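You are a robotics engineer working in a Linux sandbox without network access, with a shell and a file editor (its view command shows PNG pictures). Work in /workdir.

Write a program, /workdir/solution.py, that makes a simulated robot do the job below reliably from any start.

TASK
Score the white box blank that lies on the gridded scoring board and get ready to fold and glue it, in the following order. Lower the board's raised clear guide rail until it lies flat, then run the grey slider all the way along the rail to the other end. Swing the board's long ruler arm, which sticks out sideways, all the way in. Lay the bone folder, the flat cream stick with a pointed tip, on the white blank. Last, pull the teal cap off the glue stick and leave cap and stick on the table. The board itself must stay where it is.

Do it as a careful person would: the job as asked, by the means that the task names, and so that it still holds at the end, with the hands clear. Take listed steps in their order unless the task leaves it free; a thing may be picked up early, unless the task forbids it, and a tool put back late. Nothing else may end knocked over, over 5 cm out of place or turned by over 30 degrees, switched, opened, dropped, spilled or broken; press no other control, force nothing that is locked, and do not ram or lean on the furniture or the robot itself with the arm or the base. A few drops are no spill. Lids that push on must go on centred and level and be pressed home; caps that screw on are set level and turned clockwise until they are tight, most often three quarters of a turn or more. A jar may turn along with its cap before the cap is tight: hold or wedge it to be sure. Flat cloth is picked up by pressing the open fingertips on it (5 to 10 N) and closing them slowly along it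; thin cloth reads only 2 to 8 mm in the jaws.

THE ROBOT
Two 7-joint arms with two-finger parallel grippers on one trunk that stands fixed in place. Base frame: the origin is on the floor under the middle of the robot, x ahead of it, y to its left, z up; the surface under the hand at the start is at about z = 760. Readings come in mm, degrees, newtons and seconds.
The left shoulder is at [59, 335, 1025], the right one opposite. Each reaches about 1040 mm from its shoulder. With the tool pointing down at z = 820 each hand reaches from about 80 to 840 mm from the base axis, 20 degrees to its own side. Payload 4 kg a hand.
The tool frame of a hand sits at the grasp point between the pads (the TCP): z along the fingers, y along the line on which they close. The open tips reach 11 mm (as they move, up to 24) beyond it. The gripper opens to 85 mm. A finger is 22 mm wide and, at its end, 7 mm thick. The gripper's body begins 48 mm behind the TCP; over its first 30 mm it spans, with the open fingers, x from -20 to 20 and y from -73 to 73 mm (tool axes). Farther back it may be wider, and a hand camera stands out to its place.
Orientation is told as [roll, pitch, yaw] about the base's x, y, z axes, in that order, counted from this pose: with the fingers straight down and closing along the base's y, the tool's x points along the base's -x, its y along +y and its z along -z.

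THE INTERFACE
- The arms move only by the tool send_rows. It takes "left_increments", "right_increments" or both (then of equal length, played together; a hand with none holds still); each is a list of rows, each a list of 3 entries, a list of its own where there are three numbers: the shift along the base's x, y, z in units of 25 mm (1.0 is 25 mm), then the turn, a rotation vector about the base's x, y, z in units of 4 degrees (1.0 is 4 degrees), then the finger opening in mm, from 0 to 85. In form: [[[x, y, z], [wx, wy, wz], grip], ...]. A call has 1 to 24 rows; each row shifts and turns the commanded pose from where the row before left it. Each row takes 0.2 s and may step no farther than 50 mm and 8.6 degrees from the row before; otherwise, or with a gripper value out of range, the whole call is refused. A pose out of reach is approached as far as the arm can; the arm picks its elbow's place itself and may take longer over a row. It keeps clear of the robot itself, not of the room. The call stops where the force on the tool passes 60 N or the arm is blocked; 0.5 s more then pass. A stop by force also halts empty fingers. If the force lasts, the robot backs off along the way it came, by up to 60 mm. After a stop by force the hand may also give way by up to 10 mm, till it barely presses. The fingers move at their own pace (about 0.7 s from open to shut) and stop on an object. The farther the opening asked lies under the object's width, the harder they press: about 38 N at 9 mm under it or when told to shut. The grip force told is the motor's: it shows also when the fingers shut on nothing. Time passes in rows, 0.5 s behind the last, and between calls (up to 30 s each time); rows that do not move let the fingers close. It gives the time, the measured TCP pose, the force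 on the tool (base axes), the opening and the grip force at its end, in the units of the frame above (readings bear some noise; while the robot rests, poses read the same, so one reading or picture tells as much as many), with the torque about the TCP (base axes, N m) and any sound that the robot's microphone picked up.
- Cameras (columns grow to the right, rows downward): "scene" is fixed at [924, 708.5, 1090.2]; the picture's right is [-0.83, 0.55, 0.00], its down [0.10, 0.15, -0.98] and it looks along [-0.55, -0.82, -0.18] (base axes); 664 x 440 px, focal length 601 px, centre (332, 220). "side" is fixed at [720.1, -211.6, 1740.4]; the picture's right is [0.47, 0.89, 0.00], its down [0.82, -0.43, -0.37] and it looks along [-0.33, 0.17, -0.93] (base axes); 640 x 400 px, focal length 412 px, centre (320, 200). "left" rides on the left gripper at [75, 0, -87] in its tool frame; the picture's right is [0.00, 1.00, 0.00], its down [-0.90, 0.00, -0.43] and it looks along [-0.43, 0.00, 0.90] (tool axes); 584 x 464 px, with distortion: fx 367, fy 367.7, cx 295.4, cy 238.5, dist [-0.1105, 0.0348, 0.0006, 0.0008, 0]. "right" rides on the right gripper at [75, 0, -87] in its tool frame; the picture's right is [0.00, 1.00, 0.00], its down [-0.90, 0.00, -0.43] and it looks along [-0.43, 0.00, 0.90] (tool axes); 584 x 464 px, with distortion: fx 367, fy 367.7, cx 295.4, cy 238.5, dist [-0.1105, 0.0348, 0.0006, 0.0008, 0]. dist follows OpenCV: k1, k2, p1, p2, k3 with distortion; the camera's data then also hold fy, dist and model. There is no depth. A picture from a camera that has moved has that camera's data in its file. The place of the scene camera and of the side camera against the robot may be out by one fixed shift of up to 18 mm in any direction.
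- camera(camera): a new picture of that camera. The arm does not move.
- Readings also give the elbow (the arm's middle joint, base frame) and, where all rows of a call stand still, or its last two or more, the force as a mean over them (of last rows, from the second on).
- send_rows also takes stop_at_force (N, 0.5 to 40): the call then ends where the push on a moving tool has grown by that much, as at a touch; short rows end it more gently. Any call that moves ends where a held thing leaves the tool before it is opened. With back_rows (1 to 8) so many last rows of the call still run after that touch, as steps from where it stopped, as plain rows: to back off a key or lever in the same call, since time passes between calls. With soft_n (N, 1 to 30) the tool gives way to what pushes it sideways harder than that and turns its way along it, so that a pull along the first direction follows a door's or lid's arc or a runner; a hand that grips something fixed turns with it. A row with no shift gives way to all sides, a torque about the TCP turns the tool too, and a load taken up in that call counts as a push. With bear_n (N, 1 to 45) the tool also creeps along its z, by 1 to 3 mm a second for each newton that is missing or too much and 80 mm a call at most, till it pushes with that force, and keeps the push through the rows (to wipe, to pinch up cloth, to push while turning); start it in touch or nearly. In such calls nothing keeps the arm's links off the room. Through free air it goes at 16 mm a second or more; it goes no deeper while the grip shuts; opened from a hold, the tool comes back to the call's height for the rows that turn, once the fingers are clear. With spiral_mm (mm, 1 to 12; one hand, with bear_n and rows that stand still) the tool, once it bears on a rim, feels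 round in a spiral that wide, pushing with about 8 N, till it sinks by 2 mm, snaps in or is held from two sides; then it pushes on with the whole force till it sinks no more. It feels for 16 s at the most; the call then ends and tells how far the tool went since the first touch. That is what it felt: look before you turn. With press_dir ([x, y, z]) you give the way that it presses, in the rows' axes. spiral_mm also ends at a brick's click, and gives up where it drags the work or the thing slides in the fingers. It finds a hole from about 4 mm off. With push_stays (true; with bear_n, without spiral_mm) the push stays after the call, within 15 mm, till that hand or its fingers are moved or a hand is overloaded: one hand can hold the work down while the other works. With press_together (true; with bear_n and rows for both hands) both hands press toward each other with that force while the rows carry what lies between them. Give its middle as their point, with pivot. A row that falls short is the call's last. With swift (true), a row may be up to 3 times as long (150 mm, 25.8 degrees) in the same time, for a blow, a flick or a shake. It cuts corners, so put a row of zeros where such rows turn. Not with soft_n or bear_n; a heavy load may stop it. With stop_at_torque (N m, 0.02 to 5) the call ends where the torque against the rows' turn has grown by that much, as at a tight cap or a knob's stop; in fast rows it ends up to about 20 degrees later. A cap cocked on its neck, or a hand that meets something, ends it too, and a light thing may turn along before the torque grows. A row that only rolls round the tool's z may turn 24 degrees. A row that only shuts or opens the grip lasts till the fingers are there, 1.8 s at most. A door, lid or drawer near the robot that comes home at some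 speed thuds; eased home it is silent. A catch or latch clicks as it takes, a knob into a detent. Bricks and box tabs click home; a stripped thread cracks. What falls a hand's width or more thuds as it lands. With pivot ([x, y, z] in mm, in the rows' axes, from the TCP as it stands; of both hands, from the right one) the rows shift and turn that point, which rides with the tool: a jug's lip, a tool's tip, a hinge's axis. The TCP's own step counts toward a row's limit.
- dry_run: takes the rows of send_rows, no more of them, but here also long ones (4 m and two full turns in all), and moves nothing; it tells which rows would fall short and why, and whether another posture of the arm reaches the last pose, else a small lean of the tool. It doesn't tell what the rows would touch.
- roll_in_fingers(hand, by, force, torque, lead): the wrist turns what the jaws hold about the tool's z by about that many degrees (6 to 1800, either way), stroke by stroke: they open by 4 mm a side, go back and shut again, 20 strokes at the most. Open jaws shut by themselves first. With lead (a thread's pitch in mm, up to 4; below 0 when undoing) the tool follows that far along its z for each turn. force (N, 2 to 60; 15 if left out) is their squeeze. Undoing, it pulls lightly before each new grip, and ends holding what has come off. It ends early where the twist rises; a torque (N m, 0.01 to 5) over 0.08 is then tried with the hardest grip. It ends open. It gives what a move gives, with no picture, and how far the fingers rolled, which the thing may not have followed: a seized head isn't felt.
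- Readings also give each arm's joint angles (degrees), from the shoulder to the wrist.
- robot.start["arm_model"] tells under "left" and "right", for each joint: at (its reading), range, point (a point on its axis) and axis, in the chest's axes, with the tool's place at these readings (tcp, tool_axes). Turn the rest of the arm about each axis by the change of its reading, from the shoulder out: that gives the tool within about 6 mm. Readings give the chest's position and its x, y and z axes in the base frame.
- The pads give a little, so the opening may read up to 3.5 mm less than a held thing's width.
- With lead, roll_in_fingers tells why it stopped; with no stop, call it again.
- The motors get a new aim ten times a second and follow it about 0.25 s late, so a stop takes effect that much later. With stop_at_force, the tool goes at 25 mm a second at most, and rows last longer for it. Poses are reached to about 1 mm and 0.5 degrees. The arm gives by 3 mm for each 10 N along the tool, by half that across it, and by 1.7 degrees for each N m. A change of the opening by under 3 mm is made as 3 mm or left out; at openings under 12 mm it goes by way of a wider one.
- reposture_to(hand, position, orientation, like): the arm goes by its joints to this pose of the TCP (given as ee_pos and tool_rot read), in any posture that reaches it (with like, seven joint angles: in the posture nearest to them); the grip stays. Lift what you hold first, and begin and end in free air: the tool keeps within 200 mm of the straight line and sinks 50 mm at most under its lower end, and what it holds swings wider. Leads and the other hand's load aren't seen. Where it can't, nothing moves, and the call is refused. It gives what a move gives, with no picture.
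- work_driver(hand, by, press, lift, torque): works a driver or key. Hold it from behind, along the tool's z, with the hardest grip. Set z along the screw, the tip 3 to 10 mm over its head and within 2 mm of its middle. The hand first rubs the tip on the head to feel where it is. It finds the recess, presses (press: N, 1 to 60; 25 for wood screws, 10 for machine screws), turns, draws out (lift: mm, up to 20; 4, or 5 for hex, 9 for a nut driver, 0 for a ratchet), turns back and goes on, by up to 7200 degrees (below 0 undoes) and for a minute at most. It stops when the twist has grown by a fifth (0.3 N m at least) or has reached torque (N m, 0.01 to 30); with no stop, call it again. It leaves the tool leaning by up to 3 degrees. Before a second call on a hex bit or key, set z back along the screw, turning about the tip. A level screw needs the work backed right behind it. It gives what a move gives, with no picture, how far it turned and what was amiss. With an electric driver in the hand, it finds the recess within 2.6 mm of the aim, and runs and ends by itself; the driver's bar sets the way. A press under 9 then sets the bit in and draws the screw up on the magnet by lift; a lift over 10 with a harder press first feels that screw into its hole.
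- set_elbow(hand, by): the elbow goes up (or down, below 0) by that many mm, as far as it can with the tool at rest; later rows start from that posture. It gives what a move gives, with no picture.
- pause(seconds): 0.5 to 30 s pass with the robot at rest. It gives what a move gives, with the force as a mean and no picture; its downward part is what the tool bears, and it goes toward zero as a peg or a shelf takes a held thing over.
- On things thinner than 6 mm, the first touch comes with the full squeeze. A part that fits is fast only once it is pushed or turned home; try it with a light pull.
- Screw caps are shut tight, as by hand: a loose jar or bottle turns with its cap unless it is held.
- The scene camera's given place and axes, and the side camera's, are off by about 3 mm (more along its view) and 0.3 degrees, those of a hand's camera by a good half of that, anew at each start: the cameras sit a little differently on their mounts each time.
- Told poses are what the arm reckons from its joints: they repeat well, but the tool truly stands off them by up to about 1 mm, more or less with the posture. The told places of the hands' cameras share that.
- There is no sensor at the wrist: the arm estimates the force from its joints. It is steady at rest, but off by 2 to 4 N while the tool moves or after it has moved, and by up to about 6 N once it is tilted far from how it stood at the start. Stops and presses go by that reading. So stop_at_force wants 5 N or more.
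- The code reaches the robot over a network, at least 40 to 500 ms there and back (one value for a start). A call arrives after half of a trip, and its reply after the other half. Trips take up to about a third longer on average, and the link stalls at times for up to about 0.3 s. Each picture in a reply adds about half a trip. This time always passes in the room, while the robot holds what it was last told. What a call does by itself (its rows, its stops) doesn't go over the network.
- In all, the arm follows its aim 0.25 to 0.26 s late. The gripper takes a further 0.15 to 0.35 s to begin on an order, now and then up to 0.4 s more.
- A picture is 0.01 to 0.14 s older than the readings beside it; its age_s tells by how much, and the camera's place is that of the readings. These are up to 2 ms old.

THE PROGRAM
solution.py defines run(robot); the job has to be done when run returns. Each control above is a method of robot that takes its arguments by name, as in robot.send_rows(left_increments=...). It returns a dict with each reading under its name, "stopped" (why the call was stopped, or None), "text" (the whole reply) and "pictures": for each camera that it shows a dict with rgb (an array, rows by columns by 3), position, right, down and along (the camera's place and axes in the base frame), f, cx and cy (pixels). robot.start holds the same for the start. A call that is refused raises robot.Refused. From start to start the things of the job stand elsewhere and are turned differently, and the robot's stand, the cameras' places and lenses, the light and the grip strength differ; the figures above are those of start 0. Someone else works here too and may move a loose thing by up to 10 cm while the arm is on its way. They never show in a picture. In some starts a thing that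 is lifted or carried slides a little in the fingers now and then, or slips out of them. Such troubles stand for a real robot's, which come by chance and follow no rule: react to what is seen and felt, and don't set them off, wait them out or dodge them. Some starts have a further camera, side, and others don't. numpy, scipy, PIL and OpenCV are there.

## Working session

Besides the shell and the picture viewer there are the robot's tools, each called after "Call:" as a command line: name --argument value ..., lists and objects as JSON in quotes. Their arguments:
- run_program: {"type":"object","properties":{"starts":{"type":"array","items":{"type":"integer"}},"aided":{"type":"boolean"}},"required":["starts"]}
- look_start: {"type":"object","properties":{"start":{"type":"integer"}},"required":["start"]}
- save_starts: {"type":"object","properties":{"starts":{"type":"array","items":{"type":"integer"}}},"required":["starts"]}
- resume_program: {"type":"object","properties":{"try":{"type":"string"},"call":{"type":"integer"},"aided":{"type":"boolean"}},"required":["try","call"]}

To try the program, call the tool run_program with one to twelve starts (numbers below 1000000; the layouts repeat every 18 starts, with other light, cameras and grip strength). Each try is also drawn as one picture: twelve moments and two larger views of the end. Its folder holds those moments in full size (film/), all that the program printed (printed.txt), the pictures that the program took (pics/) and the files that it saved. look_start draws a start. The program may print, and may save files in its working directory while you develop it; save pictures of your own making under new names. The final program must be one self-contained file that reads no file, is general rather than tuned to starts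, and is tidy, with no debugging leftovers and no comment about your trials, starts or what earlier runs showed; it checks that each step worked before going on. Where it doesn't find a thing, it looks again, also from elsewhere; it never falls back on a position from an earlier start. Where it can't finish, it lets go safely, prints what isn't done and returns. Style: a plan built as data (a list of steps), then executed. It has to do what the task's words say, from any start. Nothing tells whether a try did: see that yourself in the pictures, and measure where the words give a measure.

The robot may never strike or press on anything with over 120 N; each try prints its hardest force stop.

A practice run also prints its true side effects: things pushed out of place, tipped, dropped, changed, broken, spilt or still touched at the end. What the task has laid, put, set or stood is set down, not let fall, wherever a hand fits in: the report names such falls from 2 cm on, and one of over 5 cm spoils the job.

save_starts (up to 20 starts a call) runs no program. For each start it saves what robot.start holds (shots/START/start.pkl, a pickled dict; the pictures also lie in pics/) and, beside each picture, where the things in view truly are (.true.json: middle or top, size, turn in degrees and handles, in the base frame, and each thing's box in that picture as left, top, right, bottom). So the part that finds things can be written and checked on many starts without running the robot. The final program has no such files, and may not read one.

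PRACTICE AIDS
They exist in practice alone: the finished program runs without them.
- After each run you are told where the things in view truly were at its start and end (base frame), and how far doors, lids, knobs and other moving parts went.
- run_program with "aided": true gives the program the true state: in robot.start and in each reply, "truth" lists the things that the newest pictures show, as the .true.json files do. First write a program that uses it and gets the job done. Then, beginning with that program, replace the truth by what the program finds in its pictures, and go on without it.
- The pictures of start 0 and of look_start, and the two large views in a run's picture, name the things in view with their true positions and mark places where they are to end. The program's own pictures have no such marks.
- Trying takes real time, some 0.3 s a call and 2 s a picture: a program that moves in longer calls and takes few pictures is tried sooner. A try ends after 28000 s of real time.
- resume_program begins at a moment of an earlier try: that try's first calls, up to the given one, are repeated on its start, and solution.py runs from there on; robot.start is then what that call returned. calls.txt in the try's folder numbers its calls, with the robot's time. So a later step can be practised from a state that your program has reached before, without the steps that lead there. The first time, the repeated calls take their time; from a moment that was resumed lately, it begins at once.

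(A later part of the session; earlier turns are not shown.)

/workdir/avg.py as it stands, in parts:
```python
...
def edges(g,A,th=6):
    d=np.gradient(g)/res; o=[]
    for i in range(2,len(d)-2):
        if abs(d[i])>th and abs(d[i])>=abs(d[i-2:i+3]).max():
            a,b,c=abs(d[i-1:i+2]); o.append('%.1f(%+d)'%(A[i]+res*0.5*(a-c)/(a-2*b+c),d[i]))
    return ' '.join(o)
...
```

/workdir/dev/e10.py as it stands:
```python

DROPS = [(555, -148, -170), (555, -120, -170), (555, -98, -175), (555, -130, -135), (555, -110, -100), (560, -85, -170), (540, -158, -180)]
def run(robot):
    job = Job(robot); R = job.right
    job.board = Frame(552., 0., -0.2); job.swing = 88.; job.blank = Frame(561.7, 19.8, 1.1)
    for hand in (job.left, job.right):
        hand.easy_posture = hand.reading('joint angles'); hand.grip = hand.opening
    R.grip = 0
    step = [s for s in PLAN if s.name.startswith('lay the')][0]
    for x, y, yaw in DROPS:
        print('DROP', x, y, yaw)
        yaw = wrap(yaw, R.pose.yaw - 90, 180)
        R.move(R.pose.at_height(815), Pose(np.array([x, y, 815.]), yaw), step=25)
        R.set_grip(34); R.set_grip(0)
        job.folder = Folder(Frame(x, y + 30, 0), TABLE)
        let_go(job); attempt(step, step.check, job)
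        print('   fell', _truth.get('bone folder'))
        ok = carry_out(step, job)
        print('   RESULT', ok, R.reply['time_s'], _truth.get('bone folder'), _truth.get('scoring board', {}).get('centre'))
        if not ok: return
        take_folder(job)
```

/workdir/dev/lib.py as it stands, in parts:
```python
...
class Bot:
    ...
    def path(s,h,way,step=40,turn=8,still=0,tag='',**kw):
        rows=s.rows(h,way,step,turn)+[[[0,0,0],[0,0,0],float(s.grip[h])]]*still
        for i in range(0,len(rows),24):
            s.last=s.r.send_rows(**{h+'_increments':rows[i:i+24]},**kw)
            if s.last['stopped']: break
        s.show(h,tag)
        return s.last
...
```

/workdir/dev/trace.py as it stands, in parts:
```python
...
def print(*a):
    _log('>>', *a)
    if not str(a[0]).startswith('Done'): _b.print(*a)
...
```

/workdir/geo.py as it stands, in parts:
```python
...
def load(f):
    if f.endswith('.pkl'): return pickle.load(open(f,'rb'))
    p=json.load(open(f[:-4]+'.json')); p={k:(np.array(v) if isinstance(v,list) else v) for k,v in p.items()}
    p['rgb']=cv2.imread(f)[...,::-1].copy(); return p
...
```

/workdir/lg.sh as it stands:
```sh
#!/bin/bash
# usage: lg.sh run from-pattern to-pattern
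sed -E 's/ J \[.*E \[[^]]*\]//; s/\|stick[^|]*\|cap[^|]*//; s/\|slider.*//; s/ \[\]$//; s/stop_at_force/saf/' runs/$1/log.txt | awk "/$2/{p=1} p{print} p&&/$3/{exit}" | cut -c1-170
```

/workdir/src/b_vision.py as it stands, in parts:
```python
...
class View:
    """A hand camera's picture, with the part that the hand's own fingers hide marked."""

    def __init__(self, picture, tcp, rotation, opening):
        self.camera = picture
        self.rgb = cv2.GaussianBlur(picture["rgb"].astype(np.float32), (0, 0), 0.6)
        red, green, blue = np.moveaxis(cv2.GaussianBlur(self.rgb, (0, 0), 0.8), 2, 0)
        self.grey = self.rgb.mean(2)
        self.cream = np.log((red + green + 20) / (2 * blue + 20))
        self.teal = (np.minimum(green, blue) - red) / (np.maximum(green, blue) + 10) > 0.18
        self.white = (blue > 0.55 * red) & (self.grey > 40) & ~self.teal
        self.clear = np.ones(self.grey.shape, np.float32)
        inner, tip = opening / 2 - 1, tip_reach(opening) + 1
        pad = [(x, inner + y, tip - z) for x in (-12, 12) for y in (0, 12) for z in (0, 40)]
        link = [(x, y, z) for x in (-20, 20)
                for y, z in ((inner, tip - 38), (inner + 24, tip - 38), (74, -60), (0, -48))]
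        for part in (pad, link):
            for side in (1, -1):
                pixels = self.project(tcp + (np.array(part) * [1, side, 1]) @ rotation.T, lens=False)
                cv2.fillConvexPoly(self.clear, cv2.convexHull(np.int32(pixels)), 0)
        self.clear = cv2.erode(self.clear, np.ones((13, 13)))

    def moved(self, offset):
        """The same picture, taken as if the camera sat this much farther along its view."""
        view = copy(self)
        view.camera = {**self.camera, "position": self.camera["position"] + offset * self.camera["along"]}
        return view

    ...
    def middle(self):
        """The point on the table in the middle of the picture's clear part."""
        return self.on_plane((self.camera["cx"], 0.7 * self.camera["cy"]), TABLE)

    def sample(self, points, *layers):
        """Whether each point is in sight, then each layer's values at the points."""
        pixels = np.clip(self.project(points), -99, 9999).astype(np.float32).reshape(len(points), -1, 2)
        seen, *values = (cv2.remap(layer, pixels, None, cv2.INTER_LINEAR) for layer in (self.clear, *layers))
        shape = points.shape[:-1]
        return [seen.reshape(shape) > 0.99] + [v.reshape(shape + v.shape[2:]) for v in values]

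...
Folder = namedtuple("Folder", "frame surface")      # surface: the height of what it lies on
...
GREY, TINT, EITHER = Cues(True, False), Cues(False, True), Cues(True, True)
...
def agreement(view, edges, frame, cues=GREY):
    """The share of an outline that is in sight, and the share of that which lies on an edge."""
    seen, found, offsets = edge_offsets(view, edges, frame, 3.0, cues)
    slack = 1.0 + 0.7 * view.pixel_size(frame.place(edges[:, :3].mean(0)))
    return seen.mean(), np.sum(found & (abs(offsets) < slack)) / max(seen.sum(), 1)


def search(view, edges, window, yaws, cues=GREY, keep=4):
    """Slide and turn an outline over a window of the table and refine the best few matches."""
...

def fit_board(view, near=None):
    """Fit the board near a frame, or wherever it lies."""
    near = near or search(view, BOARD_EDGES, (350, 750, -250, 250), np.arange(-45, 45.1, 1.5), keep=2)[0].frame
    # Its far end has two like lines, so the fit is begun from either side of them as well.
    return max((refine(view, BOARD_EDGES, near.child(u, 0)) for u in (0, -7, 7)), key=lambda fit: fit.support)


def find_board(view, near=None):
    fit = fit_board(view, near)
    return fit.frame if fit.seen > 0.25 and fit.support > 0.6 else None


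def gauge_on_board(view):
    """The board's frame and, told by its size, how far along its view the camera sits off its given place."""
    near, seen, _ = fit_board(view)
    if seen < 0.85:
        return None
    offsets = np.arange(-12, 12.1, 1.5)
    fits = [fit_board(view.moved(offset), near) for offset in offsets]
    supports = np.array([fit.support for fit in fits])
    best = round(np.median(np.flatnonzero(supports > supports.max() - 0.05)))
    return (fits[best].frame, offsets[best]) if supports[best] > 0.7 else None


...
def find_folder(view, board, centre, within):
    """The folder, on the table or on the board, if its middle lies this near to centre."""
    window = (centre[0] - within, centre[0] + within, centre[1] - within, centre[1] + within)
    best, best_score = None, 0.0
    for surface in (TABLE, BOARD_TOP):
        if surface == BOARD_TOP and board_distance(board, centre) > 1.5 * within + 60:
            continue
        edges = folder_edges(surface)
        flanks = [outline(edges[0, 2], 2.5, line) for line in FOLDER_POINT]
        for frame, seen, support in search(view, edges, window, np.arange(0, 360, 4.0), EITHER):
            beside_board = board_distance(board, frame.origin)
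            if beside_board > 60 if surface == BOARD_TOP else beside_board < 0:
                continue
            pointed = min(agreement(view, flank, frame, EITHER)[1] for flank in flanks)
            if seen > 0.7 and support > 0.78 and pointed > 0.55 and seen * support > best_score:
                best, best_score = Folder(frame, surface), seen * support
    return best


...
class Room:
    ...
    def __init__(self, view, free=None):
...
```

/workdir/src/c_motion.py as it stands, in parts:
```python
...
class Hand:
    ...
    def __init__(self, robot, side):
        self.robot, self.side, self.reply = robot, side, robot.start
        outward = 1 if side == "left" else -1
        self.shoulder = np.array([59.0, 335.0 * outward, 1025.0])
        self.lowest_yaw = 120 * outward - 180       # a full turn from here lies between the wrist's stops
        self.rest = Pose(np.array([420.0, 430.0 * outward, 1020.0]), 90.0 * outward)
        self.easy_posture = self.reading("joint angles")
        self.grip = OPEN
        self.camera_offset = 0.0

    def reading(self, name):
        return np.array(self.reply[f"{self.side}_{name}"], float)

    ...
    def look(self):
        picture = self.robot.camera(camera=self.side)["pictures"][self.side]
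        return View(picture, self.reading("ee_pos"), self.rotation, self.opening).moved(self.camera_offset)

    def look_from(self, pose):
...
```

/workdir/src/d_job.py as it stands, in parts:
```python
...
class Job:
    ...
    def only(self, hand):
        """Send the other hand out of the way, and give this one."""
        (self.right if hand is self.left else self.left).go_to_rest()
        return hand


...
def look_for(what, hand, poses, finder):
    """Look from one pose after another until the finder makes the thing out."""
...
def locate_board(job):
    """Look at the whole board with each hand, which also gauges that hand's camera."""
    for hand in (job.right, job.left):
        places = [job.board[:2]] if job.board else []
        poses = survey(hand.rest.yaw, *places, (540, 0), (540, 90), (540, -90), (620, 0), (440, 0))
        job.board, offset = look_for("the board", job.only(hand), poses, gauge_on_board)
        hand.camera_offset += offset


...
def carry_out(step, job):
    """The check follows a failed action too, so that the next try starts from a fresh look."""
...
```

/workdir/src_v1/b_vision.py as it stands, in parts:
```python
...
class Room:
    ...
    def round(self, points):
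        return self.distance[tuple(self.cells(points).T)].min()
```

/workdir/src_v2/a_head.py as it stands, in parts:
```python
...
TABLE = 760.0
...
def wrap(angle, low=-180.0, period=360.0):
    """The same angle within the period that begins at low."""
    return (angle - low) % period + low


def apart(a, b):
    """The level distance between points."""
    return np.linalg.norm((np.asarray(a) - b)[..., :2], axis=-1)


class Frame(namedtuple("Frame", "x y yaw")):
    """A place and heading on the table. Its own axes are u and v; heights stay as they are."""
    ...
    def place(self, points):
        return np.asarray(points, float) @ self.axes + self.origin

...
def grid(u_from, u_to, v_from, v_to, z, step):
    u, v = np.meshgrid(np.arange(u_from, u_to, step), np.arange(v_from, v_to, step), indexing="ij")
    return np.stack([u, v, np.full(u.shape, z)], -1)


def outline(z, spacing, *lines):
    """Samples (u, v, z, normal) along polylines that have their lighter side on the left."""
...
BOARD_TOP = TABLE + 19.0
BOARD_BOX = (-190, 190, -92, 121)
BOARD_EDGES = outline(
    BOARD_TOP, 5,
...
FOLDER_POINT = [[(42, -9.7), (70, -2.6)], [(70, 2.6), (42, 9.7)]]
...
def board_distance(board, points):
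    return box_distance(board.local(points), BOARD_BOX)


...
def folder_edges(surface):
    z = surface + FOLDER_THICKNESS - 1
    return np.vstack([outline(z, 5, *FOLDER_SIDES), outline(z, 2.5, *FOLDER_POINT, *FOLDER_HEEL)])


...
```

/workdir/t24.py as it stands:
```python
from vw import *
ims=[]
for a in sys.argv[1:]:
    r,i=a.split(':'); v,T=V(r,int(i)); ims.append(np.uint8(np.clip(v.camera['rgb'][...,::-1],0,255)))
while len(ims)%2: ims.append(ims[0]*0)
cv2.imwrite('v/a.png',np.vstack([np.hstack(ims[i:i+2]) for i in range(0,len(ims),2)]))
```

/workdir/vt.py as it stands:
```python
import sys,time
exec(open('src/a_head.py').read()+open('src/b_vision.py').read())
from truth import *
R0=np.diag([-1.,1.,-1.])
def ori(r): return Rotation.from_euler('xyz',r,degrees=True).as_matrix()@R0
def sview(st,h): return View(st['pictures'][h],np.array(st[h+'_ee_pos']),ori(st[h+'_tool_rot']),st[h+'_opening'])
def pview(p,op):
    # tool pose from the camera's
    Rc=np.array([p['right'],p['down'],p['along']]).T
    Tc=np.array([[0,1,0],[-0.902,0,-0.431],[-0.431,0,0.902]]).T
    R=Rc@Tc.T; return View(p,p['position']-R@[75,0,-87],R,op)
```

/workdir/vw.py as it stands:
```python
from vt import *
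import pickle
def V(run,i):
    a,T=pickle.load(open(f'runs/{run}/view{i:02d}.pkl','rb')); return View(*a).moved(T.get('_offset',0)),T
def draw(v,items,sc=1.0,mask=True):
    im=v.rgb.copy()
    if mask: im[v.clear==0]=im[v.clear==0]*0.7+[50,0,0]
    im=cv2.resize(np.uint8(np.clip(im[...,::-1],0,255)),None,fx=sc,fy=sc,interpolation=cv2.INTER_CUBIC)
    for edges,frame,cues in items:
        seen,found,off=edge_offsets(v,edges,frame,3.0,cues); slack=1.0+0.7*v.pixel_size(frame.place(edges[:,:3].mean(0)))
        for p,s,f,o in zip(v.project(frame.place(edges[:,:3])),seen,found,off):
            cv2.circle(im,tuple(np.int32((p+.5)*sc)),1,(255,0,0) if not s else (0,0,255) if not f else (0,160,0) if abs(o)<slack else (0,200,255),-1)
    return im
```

```bash
cd /workdir && ./lg.sh 023_start118 "DROP" "not to be seen" | cut -c1-140; echo; ./lg.sh 022_start118 "DROP" "XXX" | cut -c1-140 | grep -E "view|find_folder"
```

```text
>> DROP 555 -148 -170
  [175.8] right n=12  -> [554.8, -148.0, 814.9] yaw -169.7 lean 0.1 op 22.1 F [0.6, -0.9, 1.2] 
  [177.2] right n=1  -> [554.8, -147.9, 814.9] yaw -170.0 lean 0.1 op 33.6 F [0.2, -0.6, 1.2] 
  [178.7] right n=1  -> [554.8, -147.9, 814.8] yaw -170.0 lean 0.1 op 0.0 F [0.2, -0.6, 1.2] 
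  [180.9] right n=8  -> [554.5, -147.8, 910.7] yaw -170.0 lean 0.0 op 0.0 F [-1.2, 0.1, 0.0] 
  [184.2] right n=13  -> [552.3, 5.7, 954.4] yaw -89.9 lean 0.2 op 85.1 F [0.6, -0.6, 0.2] 
  view01 right |folder [562, -151, 763] 9.0 |board [550, 0, 774] -90.0 
     find_board -> F(551.3,-0.7,-0.2) (0.1s)
     find_blank -> F(561.7,19.2,1.0) (0.2s)
  [186.7] right n=6  -> [555.4, -128.7, 930.2] yaw -90.0 lean 0.1 op 85.1 F [0.4, 0.5, 1.6] 
  view02 right |folder [562, -151, 763] 9.0 |board [550, 0, 774] -90.0 
     find_folder -> (F(563.1,-151.6,8.7),760.00) (0.9s)
>>    fell {'name': 'bone folder', 'centre': [562.0, -151.0, 763.0], 'size': [147.0, 22.0, 6.0], 'yaw': 9.0, 'tilt': 0, 'foot_top_z': [760.0
  [191.3] right n=13  -> [527.4, -157.2, 894.9] yaw -171.7 lean -0.1 op 85.1 F [1.0, 0.6, 1.2] 
  [192.2] right n=1  -> [528.5, -157.1, 896.1] yaw -171.1 lean -0.1 op 85.1 F [0.7, 0.0, 0.6] 
  view03 right |folder [562, -151, 763] 9.0 |board [550, 0, 774] -90.0 
     find_folder -> (F(562.0,-153.0,8.6),760.00) (0.6s)
  [194.4] right n=3  -> [526.4, -157.8, 820.2] yaw -171.7 lean 0.1 op 85.1 F [-0.3, -0.6, 1.1] 
  view04 right |folder [562, -151, 763] 9.0 |board [550, 0, 774] -90.0 
     find_folder -> (F(561.2,-153.0,8.5),760.00) (0.3s)
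  [196.8] right n=1  -> [525.8, -157.9, 819.9] yaw -171.6 lean 0.1 op 0.0 F [-0.2, -0.9, 1.6] 
  [197.9] right n=2  -> [561.0, -157.2, 814.9] yaw -171.6 lean -0.0 op 0.0 F [-0.5, -0.3, 0.5] 
  [199.5] right n=4 {'saf': 9} -> [561.1, -157.2, 796.6] yaw -171.6 lean -0.2 op 0.0 F [0.0, 0.6, 1.7] 
  [201.9] right n=10 {'saf': 5} -> [561.4, -156.8, 790.1] yaw -171.6 lean -0.2 op 0.0 F [0.2, 0.9, 1.4] stopped in row 9 (right hand): TOUCH
  [204.8] right n=11 {'bear_n': 6} -> [562.3, -186.4, 790.0] yaw -171.6 lean -0.2 op 0.0 F [-0.5, 0.3, 6.3] 
  [207.0] right n=4  -> [561.8, -187.1, 906.7] yaw -171.6 lean -0.1 op 0.0 F [0.0, -1.0, 1.1] 
  [211.1] right n=13  -> [561.6, -162.9, 930.4] yaw -90.3 lean -0.1 op 85.1 F [-1.3, -0.5, 1.2] 
  view05 right |folder [560, -176, 763] 20.0 |board [550, 0, 774] -90.0 
     find_folder -> None (0.9s)
  [213.7] right n=4  -> [615.8, -169.5, 905.1] yaw -74.8 lean -0.1 op 85.1 F [0.1, 0.3, 1.3] 
  view06 right |folder [560, -176, 763] 20.0 |board [550, 0, 774] -90.0 
     find_folder -> None (0.9s)
  [217.4] right n=9  -> [499.4, -336.1, 1029.9] yaw -90.1 lean 0.1 op 85.1 F [-0.3, -0.4, 0.6] 
  view07 right |folder [560, -176, 763] 20.0 
     find_folder -> None (1.3s)
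  [220.7] right n=5  -> [500.3, -466.2, 1030.0] yaw -90.1 lean 0.1 op 85.1 F [0.5, -0.4, -0.4] 
  view08 right |folder [560, -176, 763] 20.0 
     find_folder -> None (1.7s)
  [225.3] right n=9  -> [499.8, -203.9, 1030.3] yaw -90.0 lean 0.1 op 85.1 F [-0.3, -1.2, 0.8] 
  view09 right |folder [560, -176, 763] 20.0 |board [550, 0, 774] -90.0 
     find_folder -> None (1.7s)
  [229.6] right n=8  -> [520.1, -6.1, 1029.9] yaw -90.0 lean 0.1 op 85.1 F [-0.8, 0.9, 1.6] 
  view10 right |folder [560, -176, 763] 20.0 |board [550, 0, 774] -90.0 
     find_folder -> (F(560.2,-176.2,20.1),760.00) (1.3s)
  [234.0] right n=11  -> [554.4, -178.8, 895.7] yaw -160.0 lean 0.0 op 85.1 F [0.1, 0.1, 1.2] 
  [234.9] right n=1  -> [554.8, -177.5, 895.9] yaw -159.9 lean -0.2 op 85.1 F [-0.1, -0.6, 0.2] 
  view11 right |folder [560, -176, 763] 20.0 |board [550, 0, 774] -90.0 
     find_folder -> None (0.7s)
  [236.7] right n=1  -> [554.4, -177.7, 909.8] yaw -159.9 lean -0.2 op 85.1 F [0.6, -0.3, 1.0] 
  [239.6] right n=11  -> [560.8, -186.8, 929.6] yaw -89.9 lean 0.1 op 85.1 F [-0.5, -0.5, 0.5] 
  view12 right |folder [560, -176, 763] 20.0 |board [550, 0, 774] -90.0 
     find_folder -> None (0.9s)
  [242.2] right n=4  -> [614.3, -191.6, 905.0] yaw -75.1 lean -0.0 op 85.1 F [-0.6, 0.2, 1.1] 
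  view13 right |folder [560, -176, 763] 20.0 |board [550, 0, 774] -90.0 
     find_folder -> None (1.0s)
  [245.7] right n=8  -> [499.4, -335.8, 1030.0] yaw -89.5 lean -0.0 op 85.1 F [-0.4, 0.4, 1.6] 
  view14 right |folder [560, -176, 763] 20.0 
     find_folder -> None (1.7s)
  [249.4] right n=5  -> [501.1, -466.3, 1030.6] yaw -90.4 lean -0.2 op 85.1 F [0.4, 0.4, 0.3] 
  view15 right |folder [560, -176, 763] 20.0 
     find_folder -> None (1.7s)
  [253.9] right n=9  -> [499.7, -205.3, 1029.3] yaw -90.0 lean 0.0 op 85.1 F [-0.8, -1.5, 2.4] 
  view16 right |folder [560, -176, 763] 20.0 |board [550, 0, 774] -90.0 
     find_folder -> None (1.9s)
  [258.3] right n=8  -> [519.7, -5.3, 1029.7] yaw -89.9 lean 0.3 op 85.1 F [0.2, -0.7, 0.8] 
  view17 right |folder [560, -176, 763] 20.0 |board [550, 0, 774] -90.0 
     find_folder -> None (1.9s)
  [263.6] right n=12  -> [640.0, -336.3, 1029.8] yaw -89.9 lean 0.1 op 85.1 F [-0.3, 0.5, 1.2] 
  view18 right |folder [560, -176, 763] 20.0 
     find_folder -> None (1.6s)
  [268.0] right n=9  -> [379.9, -335.0, 1029.8] yaw -89.9 lean -0.2 op 85.1 F [0.0, -0.2, 1.1] 
  view19 right |folder [560, -176, 763] 20.0 
     find_folder -> None (1.9s)
  [272.8] right n=10  -> [499.7, -585.9, 1030.0] yaw -90.3 lean -0.1 op 85.1 F [-0.1, 1.3, 0.3] 
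  view20 right |folder [560, -176, 763] 20.0 
     find_folder -> None (0.8s)
>> lay the bone folder on the blank: the bone folder is not to be seen

  view01 right |folder [562, -151, 763] 9.0 |board [550, 0, 774] -90.0 
  view02 right |folder [562, -151, 763] 9.0 |board [550, 0, 774] -90.0 
     find_folder -> (F(563.4,-151.7,8.7),760.00) (1.3s)
  view03 right |folder [562, -151, 763] 9.0 |board [550, 0, 774] -90.0 
     find_folder -> (F(561.9,-152.7,8.5),760.00) (0.6s)
  view04 right |folder [562, -151, 763] 9.0 |board [550, 0, 774] -90.0 
     find_folder -> (F(561.1,-153.0,8.5),760.00) (0.3s)
  view05 right |folder [560, -177, 763] 18.0 |board [550, 0, 774] -90.0 
     find_folder -> (F(560.6,-177.4,17.3),760.00) (1.1s)
  view06 right |folder [560, -177, 763] 18.0 |board [550, 0, 774] -90.0 
     find_folder -> (F(559.5,-178.7,17.4),760.00) (0.6s)
  view07 right |folder [560, -177, 763] 18.0 |board [550, 0, 774] -90.0 
     find_folder -> (F(558.6,-179.4,17.4),760.00) (0.3s)
  view08 right |folder [564, 11, 782] 1.0 |board [550, 0, 774] -90.0 
  view09 right |folder [564, 11, 782] 1.0 |board [550, 0, 774] -90.0 
     find_folder -> (F(565.7,11.4,1.2),779.00) (1.2s)
```

```bash
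cd /workdir && cat t21.py && python3 t21.py 023_start118:5 023_start118:6 023_start118:11 023_start118:9
```

```text
from vw import *
ims=[]
for a in sys.argv[1:]:
    run,i=a.split(':'); v,T=V(run,int(i)); t=T['bone folder']; F=Frame(t['centre'][0],t['centre'][1],t['yaw']); s=TABLE if t['centre'][2]<770 else BOARD_TOP
    e=folder_edges(s); f=refine(v,e,F,EITHER); print(a,t['centre'],t['yaw'],t.get('tilt'),np.round(f.frame,1),np.round(f[1:],2),[np.round(agreement(v,outline(e[0,2],2.5,l),f.frame,EITHER),2) for l in FOLDER_POINT])
    ims.append(draw(v,[(e,f.frame,EITHER)],1.2))
if len(ims)%2: ims.append(ims[0]*0)
cv2.imwrite('v/a.png',np.vstack([np.hstack(ims[i:i+2]) for i in range(0,len(ims),2)]))
023_start118:5 [560.0, -176.0, 763.0] 20.0 0 [ 560.7 -176.5   20.3] [1.   0.84] [array([1. , 0.5]), array([1.  , 0.58])]
023_start118:6 [560.0, -176.0, 763.0] 20.0 0 [ 560.7 -176.1   20.3] [1.   0.84] [array([1. , 0.5]), array([1.  , 0.58])]
023_start118:11 [560.0, -176.0, 763.0] 20.0 0 [ 559.5 -177.8   20.3] [1.   0.83] [array([1.  , 0.42]), array([1.  , 0.58])]
023_start118:9 [560.0, -176.0, 763.0] 20.0 0 [ 560.8 -176.3   20.2] [1.   0.84] [array([1. , 0.5]), array([1.  , 0.58])]
```

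View /workdir/v/a.png

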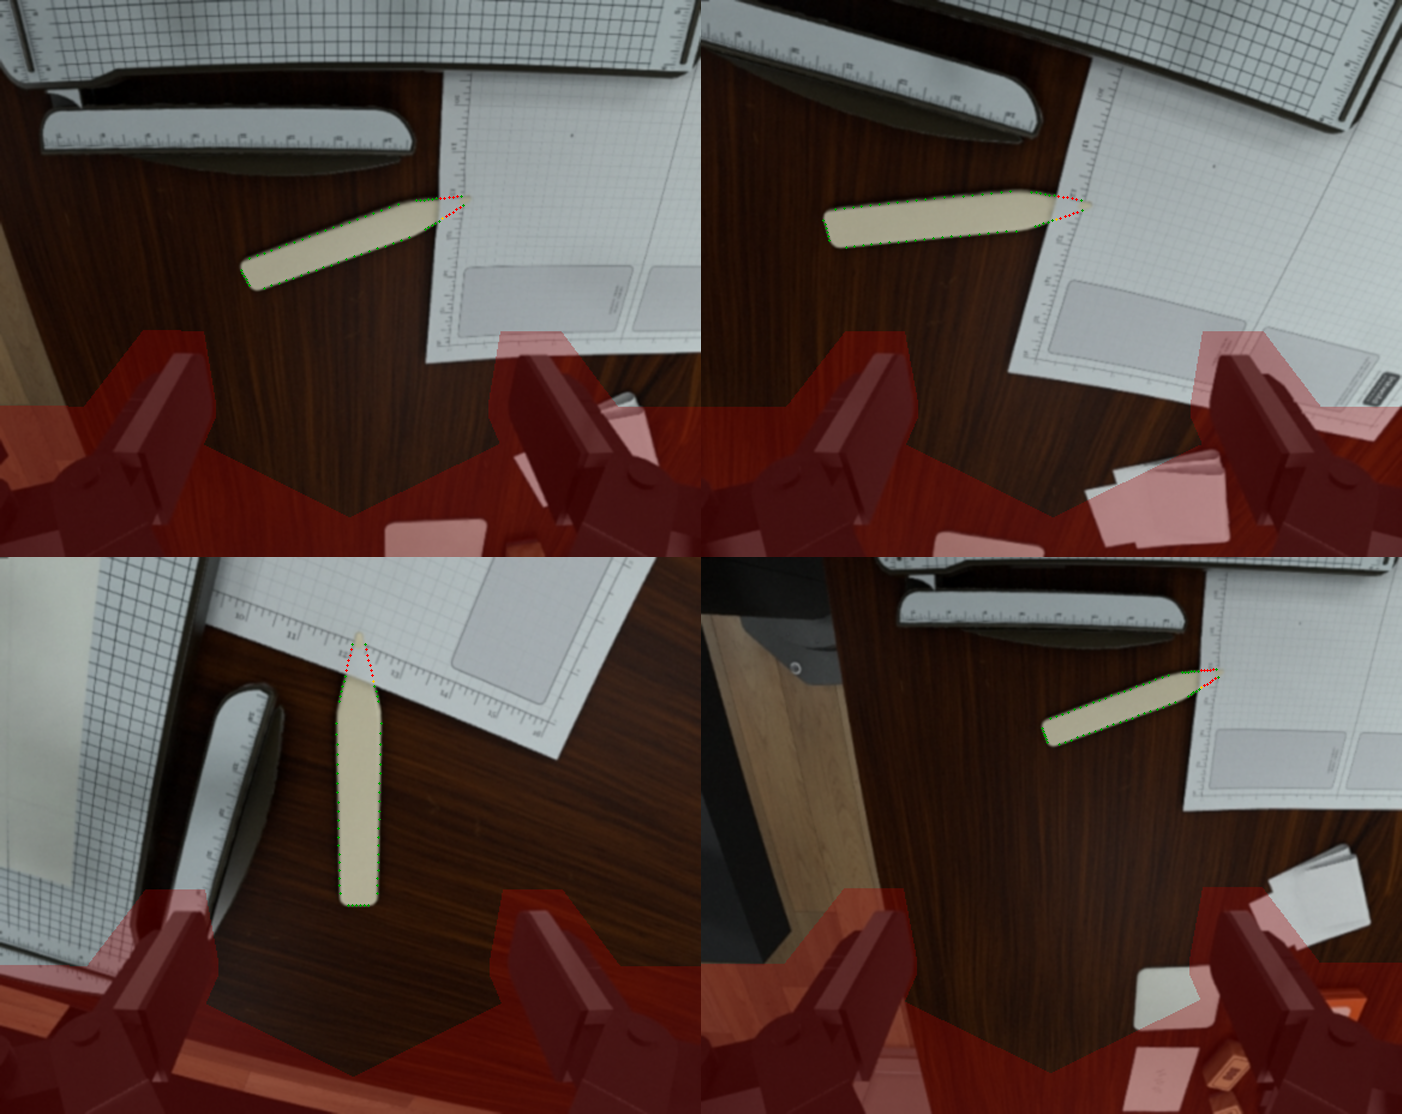

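```bash
cd /workdir && cat > t26.py <<'P'
from vw import *
import glob, os
from multiprocessing import Pool
INNER=grid(-60,36,-6,7,0,6).reshape(-1,3)
def work(d):
    run=d.split('/')[1]; out=[]; ref=None
    base=run if os.path.exists(d+'/view10.pkl') and run[:3] not in('022','023') else '021_'+run[4:]
    v,T=V(base,1); b=find_board(v)
    if b is None: return []
    seen,c=v.sample(b.place(grid(-150,170,-76,-50,BOARD_TOP,4)),v.cream); ref=np.median(c[seen])
    for f in sorted(glob.glob(d+'/view*.pkl'))[:32]:
        i=int(f[-6:-4]); v,T=V(run,i)
        if v.camera['position'][1]>150 or i<3 and base==run: continue
        t=T.get('bone folder'); m=v.middle(); w=0.7*(v.camera['position'][2]-TABLE)
        for surface in (TABLE,BOARD_TOP):
            e=folder_edges(surface); fl=[outline(e[0,2],2.5,l) for l in FOLDER_POINT]
            for fr,seen,sup in search(v,e,(m[0]-w,m[0]+w,m[1]-w,m[1]+w),np.arange(0,360,4.),EITHER):
                if seen<0.7 or sup<0.5: continue
                bb=board_distance(b,fr.origin)
                if bb>60 if surface==BOARD_TOP else bb<0: continue
                s,c=v.sample(fr.place(INNER+[0,0,e[0,2]])[None],v.cream); c=c[s]-ref
                if not len(c): continue
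                kind='false'
                if t and apart(fr.origin,t['centre'])<25: kind='true' if abs(wrap(fr.yaw-t['yaw']))<10 and apart(fr.origin,t['centre'])<6 and (surface==TABLE)==(t['centre'][2]<770) else 'near'
                out.append((run,i,kind,surface,seen,sup,min(agreement(v,x,fr,EITHER)[1] for x in fl),*np.percentile(c,[20,50,80]),ref,fr.x,fr.y))
    return out
if __name__=='__main__':
    ds=sum((sorted(glob.glob(a)) for a in sys.argv[1:]),[])
    with Pool(os.cpu_count()) as p: R=sum(p.map(work,ds),[])
    pickle.dump(R,open('v/t26.pkl','wb')); print(len(R))
P
nproc; OMP_NUM_THREADS=1 timeout 570 python3 t26.py 'runs/021*' 'runs/012*' 'runs/023*'
```

```text
2multiprocessing.pool.RemoteTraceback: 
"""
Traceback (most recent call last):
  File "/workdir/t26.py", line 12, in work
    i=int(f[-6:-4]); v,T=V(run,i)
                         ~^^^^^^^
  File "/workdir/vw.py", line 4, in V
    a,T=pickle.load(open(f'runs/{run}/view{i:02d}.pkl','rb')); return View(*a).moved(T.get('_offset',0)),T
                    ~~~~^^^^^^^^^^^^^^^^^^^^^^^^^^^^^^^^^^^^
FileNotFoundError: [Errno 2] No such file or directory: 'runs/012_start111/view00.pkl'
"""

The above exception was the direct cause of the following exception:

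Traceback (most recent call last):
  File "/workdir/t26.py", line 29, in <module>
    with Pool(os.cpu_count()) as p: R=sum(p.map(work,ds),[])
                                          ~~~~~^^^^^^^^^
FileNotFoundError: [Errno 2] No such file or directory: 'runs/012_start111/view00.pkl'
```

```bash
cd /workdir && sed -i "s#glob.glob(d+'/view\*.pkl')#glob.glob(d+'/view??.pkl')#" t26.py && OMP_NUM_THREADS=1 timeout 575 python3 t26.py 'runs/021*' 'runs/012*' 'runs/023*' && cat > t27.py <<'P'
import pickle,numpy as np
R=pickle.load(open('v/t26.pkl','rb'))
for k in ('true','near','false'):
    A=np.array([r[4:11] for r in R if r[2]==k]); print(k,len(A))
    for n,c in zip('seen sup pointed t20 t50 t80 ref'.split(),A.T): print('  ',n,np.round(np.percentile(c,[0,2,10,50,90,98,100]),2))
print('false, tinted:')
F=[r for r in R if r[2]=='false' and r[7]>0.06 and r[9]<0.4]
for r in sorted(F,key=lambda r:-r[5])[:14]: print(r[:4],np.round(r[4:],2))
print('true, weakest:')
for r in sorted([r for r in R if r[2]=='true'],key=lambda r:r[5])[:8]: print(r[:4],np.round(r[4:],2))
for r in sorted([r for r in R if r[2]=='true'],key=lambda r:r[7])[:5]: print(r[:4],np.round(r[4:],2))
P
python3 t27.py
```

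```text
1570
true 267
   seen [0.73 0.85 1.   1.   1.   1.   1.  ]
   sup [0.74 0.84 0.91 1.   1.   1.   1.  ]
   pointed [0.  0.5 1.  1.  1.  1.  1. ]
   t20 [-0.01  0.    0.06  0.18  0.2   0.2   0.22]
   t50 [0.   0.01 0.08 0.19 0.2  0.21 0.23]
   t80 [0.   0.01 0.1  0.19 0.21 0.22 0.24]
   ref [-0.11 -0.11 -0.09 -0.05  0.    0.02  0.02]
near 311
   seen [0.73 0.85 1.   1.   1.   1.   1.  ]
   sup [0.5  0.5  0.51 0.57 0.66 0.76 1.  ]
   pointed [0.   0.   0.   0.   0.17 0.33 1.  ]
   t20 [-0.01  0.    0.05  0.17  0.2   0.2   0.23]
   t50 [-0.    0.01  0.05  0.19  0.2   0.21  0.24]
   t80 [0.   0.01 0.08 0.2  0.21 0.23 0.37]
   ref [-0.11 -0.11 -0.09 -0.05  0.    0.02  0.02]
false 992
   seen [0.7  0.77 0.89 1.   1.   1.   1.  ]
   sup [0.5  0.5  0.51 0.66 0.71 0.82 0.87]
   pointed [0.   0.   0.   0.1  0.33 0.5  1.  ]
   t20 [-0.14 -0.04 -0.01  0.    0.04  0.2   0.7 ]
   t50 [-0.11 -0.03 -0.01  0.    0.04  0.22  0.91]
   t80 [-0.07 -0.02 -0.    0.01  0.06  0.37  0.98]
   ref [-0.11 -0.11 -0.09 -0.05  0.    0.02  0.02]
false, tinted:
('021_start122', 12, 'false', 760.0) [ 1.0000e+00  7.1000e-01  3.3000e-01  9.0000e-02  1.0000e-01  1.4000e-01
 -1.1000e-01  5.5302e+02 -3.4884e+02]
('021_start122', 4, 'false', 779.0) [ 9.4000e-01  7.0000e-01  2.0000e-01  1.1000e-01  1.2000e-01  1.2000e-01
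 -1.1000e-01  3.8147e+02  4.8660e+01]
('021_start122', 19, 'false', 760.0) [ 1.0000e+00  6.9000e-01  3.3000e-01  2.0000e-01  2.0000e-01  2.0000e-01
 -1.1000e-01  5.7027e+02 -1.4819e+02]
('021_start122', 5, 'false', 779.0) [ 9.4000e-01  6.8000e-01  2.0000e-01  1.2000e-01  1.2000e-01  1.2000e-01
 -1.1000e-01  3.8164e+02  4.8620e+01]
('021_start122', 7, 'false', 760.0) [ 1.0000e+00  6.6000e-01  2.5000e-01  1.5000e-01  1.7000e-01  1.9000e-01
 -1.1000e-01  5.5382e+02 -3.4959e+02]
('021_start127', 7, 'false', 760.0) [ 1.0000e+00  6.6000e-01  2.5000e-01  1.7000e-01  1.8000e-01  1.9000e-01
 -3.0000e-02  5.5847e+02 -3.8543e+02]
('021_start129', 9, 'false', 760.0) [ 1.0000e+00  6.6000e-01  2.5000e-01  1.7000e-01  2.0000e-01  2.1000e-01
  1.0000e-02  3.6733e+02 -3.9581e+02]
('012_start115', 8, 'false', 760.0) [ 1.0000e+00  6.6000e-01  2.5000e-01  2.0000e-01  2.0000e-01  2.0000e-01
 -5.0000e-02  5.5215e+02 -3.5097e+02]
('012_start105', 14, 'false', 760.0) [ 7.4000e-01  6.5000e-01  2.5000e-01  1.7000e-01  1.9000e-01  1.9000e-01
 -1.0000e-02  5.7979e+02 -4.0546e+02]
('021_start129', 7, 'false', 760.0) [ 1.0000e+00  6.4000e-01  1.7000e-01  2.2000e-01  2.3000e-01  2.4000e-01
  1.0000e-02  3.7000e+02 -3.9474e+02]
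('012_start114', 22, 'false', 760.0) [1.0000e+00 6.4000e-01 9.2000e-01 3.1000e-01 3.7000e-01 4.0000e-01
 2.0000e-02 4.0106e+02 1.1368e+02]
('012_start114', 22, 'false', 779.0) [1.0000e+00 6.4000e-01 8.3000e-01 1.1000e-01 3.6000e-01 4.0000e-01
 2.0000e-02 4.1553e+02 1.0996e+02]
('012_start115', 11, 'false', 760.0) [ 1.0000e+00  6.4000e-01  0.0000e+00  1.9000e-01  2.0000e-01  2.0000e-01
 -5.0000e-02  5.7186e+02 -3.8767e+02]
('012_start112', 17, 'false', 760.0) [ 8.6000e-01  6.3000e-01  0.0000e+00  1.7000e-01  1.7000e-01  1.8000e-01
 -8.0000e-02  5.9522e+02 -3.1710e+02]
true, weakest:
('012_start102', 15, 'true', 779.0) [ 1.0000e+00  7.4000e-01  0.0000e+00  1.9000e-01  2.0000e-01  2.0000e-01
 -5.0000e-02  6.0897e+02 -3.9150e+01]
('023_start118', 31, 'true', 760.0) [ 1.0000e+00  8.1000e-01  3.3000e-01  1.9000e-01  2.0000e-01  2.0000e-01
 -5.0000e-02  5.5953e+02 -1.7780e+02]
('023_start118', 11, 'true', 760.0) [ 1.0000e+00  8.3000e-01  4.2000e-01  1.9000e-01  2.0000e-01  2.0000e-01
 -5.0000e-02  5.5948e+02 -1.7780e+02]
('023_start118', 5, 'true', 760.0) [ 1.0000e+00  8.4000e-01  5.0000e-01  1.8000e-01  1.8000e-01  1.9000e-01
 -5.0000e-02  5.6068e+02 -1.7650e+02]
('023_start118', 6, 'true', 760.0) [ 1.0000e+00  8.4000e-01  5.0000e-01  1.9000e-01  1.9000e-01  1.9000e-01
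 -5.0000e-02  5.6074e+02 -1.7612e+02]
('023_start118', 9, 'true', 760.0) [ 1.0000e+00  8.4000e-01  5.0000e-01  1.9000e-01  1.9000e-01  1.9000e-01
 -5.0000e-02  5.6078e+02 -1.7632e+02]
('023_start118', 12, 'true', 760.0) [ 1.0000e+00  8.4000e-01  5.0000e-01  1.9000e-01  1.9000e-01  1.9000e-01
 -5.0000e-02  5.6068e+02 -1.7643e+02]
('023_start118', 13, 'true', 760.0) [ 1.0000e+00  8.4000e-01  5.0000e-01  1.9000e-01  1.9000e-01  2.0000e-01
 -5.0000e-02  5.6046e+02 -1.7617e+02]
('021_start129', 14, 'true', 760.0) [ 1.0000e+00  1.0000e+00  1.0000e+00 -1.0000e-02  0.0000e+00  2.2000e-01
  1.0000e-02  3.4172e+02 -4.0083e+02]
('012_start114', 16, 'true', 760.0) [ 1.0000e+00  9.1000e-01  1.0000e+00  0.0000e+00  1.6000e-01  1.9000e-01
  2.0000e-02  3.8628e+02 -4.5893e+02]
('012_start114', 12, 'true', 760.0) [ 1.0000e+00  1.0000e+00  1.0000e+00  0.0000e+00  3.0000e-02  1.1000e-01
  2.0000e-02  4.0400e+02 -4.1041e+02]
('012_start114', 16, 'true', 760.0) [ 1.0000e+00  1.0000e+00  1.0000e+00  0.0000e+00  1.5000e-01  1.9000e-01
  2.0000e-02  3.8897e+02 -4.5813e+02]
('012_start114', 12, 'true', 760.0) [ 1.0000e+00  1.0000e+00  1.0000e+00  0.0000e+00  3.0000e-02  1.0000e-01
  2.0000e-02  4.0414e+02 -4.1037e+02]
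```

```bash
cd /workdir && python3 - <<'P'
p='src/b_vision.py'; s=open(p).read()
s=s.replace("def __init__(self, picture, tcp, rotation, opening):","def __init__(self, picture, tcp, rotation, opening, cast):")
s=s.replace("self.cream = np.log((red + green + 20) / (2 * blue + 20))","self.cream = np.log((red + green + 20) / (2 * blue + 20)) - cast")
s=s.replace('''    """The board's frame and, told by its size, how far along its view the camera sits off its given place."""''','''    """The board's frame, and what it tells of the camera: its offset along its view, and its colour cast."""''')
s=s.replace('''    return (fits[best].frame, offsets[best]) if supports[best] > 0.7 else None''','''    cast = tint_of(view, near.place(BOARD_WHITE))
    return (fits[best].frame, offsets[best], cast) if supports[best] > 0.7 else None''')
s=s.replace('''def fit_board(view, near=None):''','''def tint_of(view, points):
    """How much creamier than white the picture is at these points."""
    seen, cream = view.sample(points, view.cream)
    return float(np.median(cream[seen])) if seen.any() else 0.0


def fit_board(view, near=None):''')
s=s.replace('''    """The folder, on the table or on the board, if its middle lies this near to centre."""''','''    """The folder, on the table or on the board, if its middle lies this near to centre.

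    Its point tells it from other pale strips, or else its tint, which glare can wash out.
    """''')
s=s.replace('''            pointed = min(agreement(view, flank, frame, EITHER)[1] for flank in flanks)
            if seen > 0.7 and support > 0.78 and pointed > 0.55 and seen * support > best_score:''','''            pointed = min(agreement(view, flank, frame, EITHER)[1] for flank in flanks) > 0.55
            creamy = 0.12 < tint_of(view, frame.place(grid(-60, 36, -6, 7, edges[0, 2], 6))) < 0.3
            if seen > 0.7 and support > (0.72 if creamy else 0.78 if pointed else 1) and seen * support > best_score:''')
open(p,'w').write(s)
p='src/a_head.py'; s=open(p).read()
s=s.replace('''BOARD_EDGES = outline(''','''BOARD_WHITE = grid(-150, 170, -76, -50, BOARD_TOP, 4)
BOARD_EDGES = outline(''')
open(p,'w').write(s)
p='src/c_motion.py'; s=open(p).read()
s=s.replace("self.camera_offset = 0.0","self.camera_offset = self.camera_cast = 0.0")
s=s.replace('''        return View(picture, self.reading("ee_pos"), self.rotation, self.opening).moved(self.camera_offset)''','''        view = View(picture, self.reading("ee_pos"), self.rotation, self.opening, self.camera_cast)
        return view.moved(self.camera_offset)''')
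open(p,'w').write(s)
p='src/d_job.py'; s=open(p).read()
s=s.replace('''        job.board, offset = look_for("the board", job.only(hand), poses, gauge_on_board)
        hand.camera_offset += offset''','''        job.board, offset, cast = look_for("the board", job.only(hand), poses, gauge_on_board)
        hand.camera_offset += offset
        hand.camera_cast += cast''')
open(p,'w').write(s)
p='dev/trace.py'; s=open(p).read()
s=s.replace("self.rotation, self.opening)\n","self.rotation, self.opening, self.camera_cast)\n"); open(p,'w').write(s)
p='vw.py'; s=open(p).read()
s=s.replace("return View(*a)","return View(*(*a,0.)[:5])"); open(p,'w').write(s)
p='dev/e10.py'; s=open(p).read()
s=s.replace("    R.grip = 0\n","    R.grip = 0; R.camera_cast = -0.05\n").replace("job.folder = Folder(Frame(x, y + 30, 0), TABLE)","job.folder = Folder(Frame(x, y + 30, 0), TABLE)").replace("if not ok: return","if not ok: return").replace("ok = carry_out(step, job)","ok = carry_out(step._replace(tries=3), job)"); open(p,'w').write(s)
P
./build.sh dev/trace.py dev/e10.py
```

```text
1347 solution.py
```

Call:
resume_program --try "021_start118" --call 78 --aided true

```text
start 118: the program ran to its end; ended at 633 s after 252 calls; force stops 0; side effects: none; picture: runs/024_start118/film.png
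truly, at the start (base frame, mm): clear guide rail middle [552.0, 115.0, 813.0], turned to 91.0 degrees (shut 0.0, open 92.0); scoring slider middle [708.0, 120.0, 823.0], slid to 0.0 (shut 0.0, open 305.0); swing-out ruler middle [404.0, -195.0, 773.0], turned to 0.0 degrees (shut 88.0, open 0.0); bone folder middle [501.0, -399.0, 763.0], turned 73.0 degrees; white box blank middle [560.0, 20.0, 779.0], its own corners [[451.0, 78.0, 779.0], [453.0, -42.0, 779.0], [669.0, -38.0, 779.0], [667.0, 83.0, 779.0]], 100% lying open; glue stick middle [485.0, 280.0, 801.0], turned -90.0 degrees; glue stick cap middle [485.0, 280.0, 839.0], turned -90.0 degrees; scoring board middle [550.0, 0.0, 774.0], turned -90.0 degrees; scoring button middle [708.0, 128.0, 822.0], slid to -0.0 (shut 0.0, open 2.0)
truly, at the end (base frame, mm): clear guide rail middle [552.0, 88.0, 783.0], turned to -0.0 degrees (shut 0.0, open 92.0); scoring slider middle [403.0, 78.0, 787.0], slid to 304.9 (shut 0.0, open 305.0); swing-out ruler middle [492.0, -112.0, 773.0], turned to 88.0 degrees (shut 88.0, open 0.0); bone folder middle [557.0, -92.0, 771.0], turned -1.0 degrees; white box blank middle [561.0, 21.0, 779.0], its own corners [[452.0, 79.0, 779.0], [454.0, -42.0, 779.0], [670.0, -37.0, 779.0], [667.0, 83.0, 779.0]], 100% lying open; glue stick middle [485.0, 280.0, 801.0], turned -90.0 degrees; glue stick cap middle [485.0, 280.0, 839.0], turned -90.0 degrees; note card middle [632.0, -635.0, 760.0], its own corners [[597.0, -570.0, 760.0], [591.0, -696.0, 760.0], [667.0, -700.0, 760.0], [673.0, -574.0, 760.0]], 100% lying open; pulpboard coaster middle [635.0, -490.0, 761.0], turned -88.0 degrees; rubber stamp middle [707.0, -588.0, 773.0], turned -111.0 degrees; rubber stamp middle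 [722.0, -505.0, 773.0], turned -81.0 degrees; rubber stamp middle [728.0, -685.0, 773.0], turned -62.0 degrees; wooden plaque middle [632.0, -785.0, 763.0], turned -87.0 degrees; ink dauber middle [710.0, -765.0, 785.0], turned -90.0 degrees; cleaning cloth middle [452.0, -856.0, 762.0], its own corners [[367.0, -794.0, 761.0], [396.0, -940.0, 763.0], [537.0, -915.0, 767.0], [514.0, -771.0, 762.0]], 100% lying open; scored card base middle [710.0, 495.0, 760.0], its own corners [[600.0, 561.0, 761.0], [605.0, 421.0, 761.0], [820.0, 429.0, 761.0], [815.0, 569.0, 761.0]], 100% lying open
truly, parts that move: clear guide rail turns from 0 (shut) to 92 (open) degrees: 91 at the start, -0 to 91 on the way, -0 at the end; scoring slider slides from 0 (shut) to 305 (open) mm: 0 at the start, 0 to 304.9 on the way, 304.9 at the end; swing-out ruler turns from 88 (shut) to 0 (open) degrees: 0 at the start, 0 to 88 on the way, 88 at the end; scoring button slides from 0 (shut) to 2 (open) mm: -0 at the start, -0 to -0 on the way, -0 at the end; orange ink pad lid turns from 0 (shut) to 150 (open) degrees: -0 at the start, -0 to -0 on the way, -0 at the end
DROP 555 -148 -170
   fell {'name': 'bone folder', 'centre': [562.0, -151.0, 763.0], 'size': [147.0, 22.0, 6.0], 'yaw': 9.0, 'tilt': 0, 'foot_top_z': [760.0, 767.0]}
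   RESULT True 243.3 {'name': 'bone folder', 'centre': [564.0, 12.0, 782.0], 'size': [147.0, 22.0, 6.0], 'yaw': 1.0, 'tilt': 0, 'foot_top_z': [779.0, 786.0]} [550.0, 0.0, 774.0]
DROP 555 -120 -170
   fell {'name': 'bone folder', 'centre': [560.0, -119.0, 783.0], 'size': [147.0, 22.0, 6.0], 'yaw': 11.0, 'tilt': 6, 'foot_top_z': [777.0, 790.0]}
   RESULT True 307.4 {'name': 'bone folder', 'centre': [564.0, 12.0, 782.0], 'size': [147.0, 22.0, 6.0], 'yaw': 2.0, 'tilt': 0, 'foot_top_z': [779.0, 786.0]} [550.0, 0.0, 774.0]
DROP 555 -98 -175
lay the bone folder on the blank: the bone folder is not to be seen
   fell {'name': 'bone folder', 'centre': [557.0, -92.0, 771.0], 'size': [147.0, 22.0, 6.0], 'yaw': -1.0, 'tilt': 90, 'foot_top_z': [760.0, 782.0]}
lay the bone folder on the blank: the bone folder is not to be seen
lay the bone folder on the blank: the bone folder is not to be seen
lay the bone folder on the blank: the bone folder is not to be seen
lay the bone folder on the blank: the bone folder is not to be seen
lay the bone folder on the blank: the bone folder is not to be seen
lay the bone folder on the blank: the bone folder is not to be seen
   RESULT False 633.1 {'name': 'bone folder', 'centre': [557.0, -92.0, 771.0], 'size': [147.0, 22.0, 6.0], 'yaw': -1.0, 'tilt': 90, 'foot_top_z': [760.0, 782.0]} None
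```

```bash
cd /workdir && grep -n "view" runs/024_start118/log.txt | grep "tilt 90" | head -3 | cut -c1-100; python3 t24.py 024_start118:22 024_start118:23 024_start118:24 024_start118:21; grep -n "DROP 555 -98" -A6 runs/024_start118/log.txt | cut -c1-90
```

```text
131:  view20 right |folder [557, -92, 771] -1.0 tilt 90 |stick [485, 280, 801] -90.0 |cap [485, 280,
135:  view21 right |folder [557, -92, 771] -1.0 tilt 90 |stick [485, 280, 801] -90.0 |cap [485, 280,
138:  view22 right |folder [557, -92, 771] -1.0 tilt 90 |stick [485, 280, 801] -90.0 |cap [485, 280,
125:>> DROP 555 -98 -175
126-  [326.9] right n=6  -> [555.5, -97.8, 814.9] yaw 4.9 lean 0.0 op 22.1 F [0.1, -0.6, 1
127-  [328.1] right n=1  -> [554.3, -97.6, 815.0] yaw 4.9 lean -0.1 op 33.6 F [0.0, -0.9, 
128-  [329.6] right n=1  -> [554.3, -97.6, 815.0] yaw 4.9 lean -0.1 op 0.0 F [0.0, -0.9, 0
129-  [331.9] right n=8  -> [554.9, -97.9, 910.9] yaw 4.9 lean 0.0 op 0.0 F [-0.3, 0.3, 1.
130-  [335.6] right n=15  -> [552.3, 5.9, 953.5] yaw -89.8 lean 0.1 op 85.1 F [-0.2, -1.4,
131-  view20 right |folder [557, -92, 771] -1.0 tilt 90 |stick [485, 280, 801] -90.0 |cap 
```

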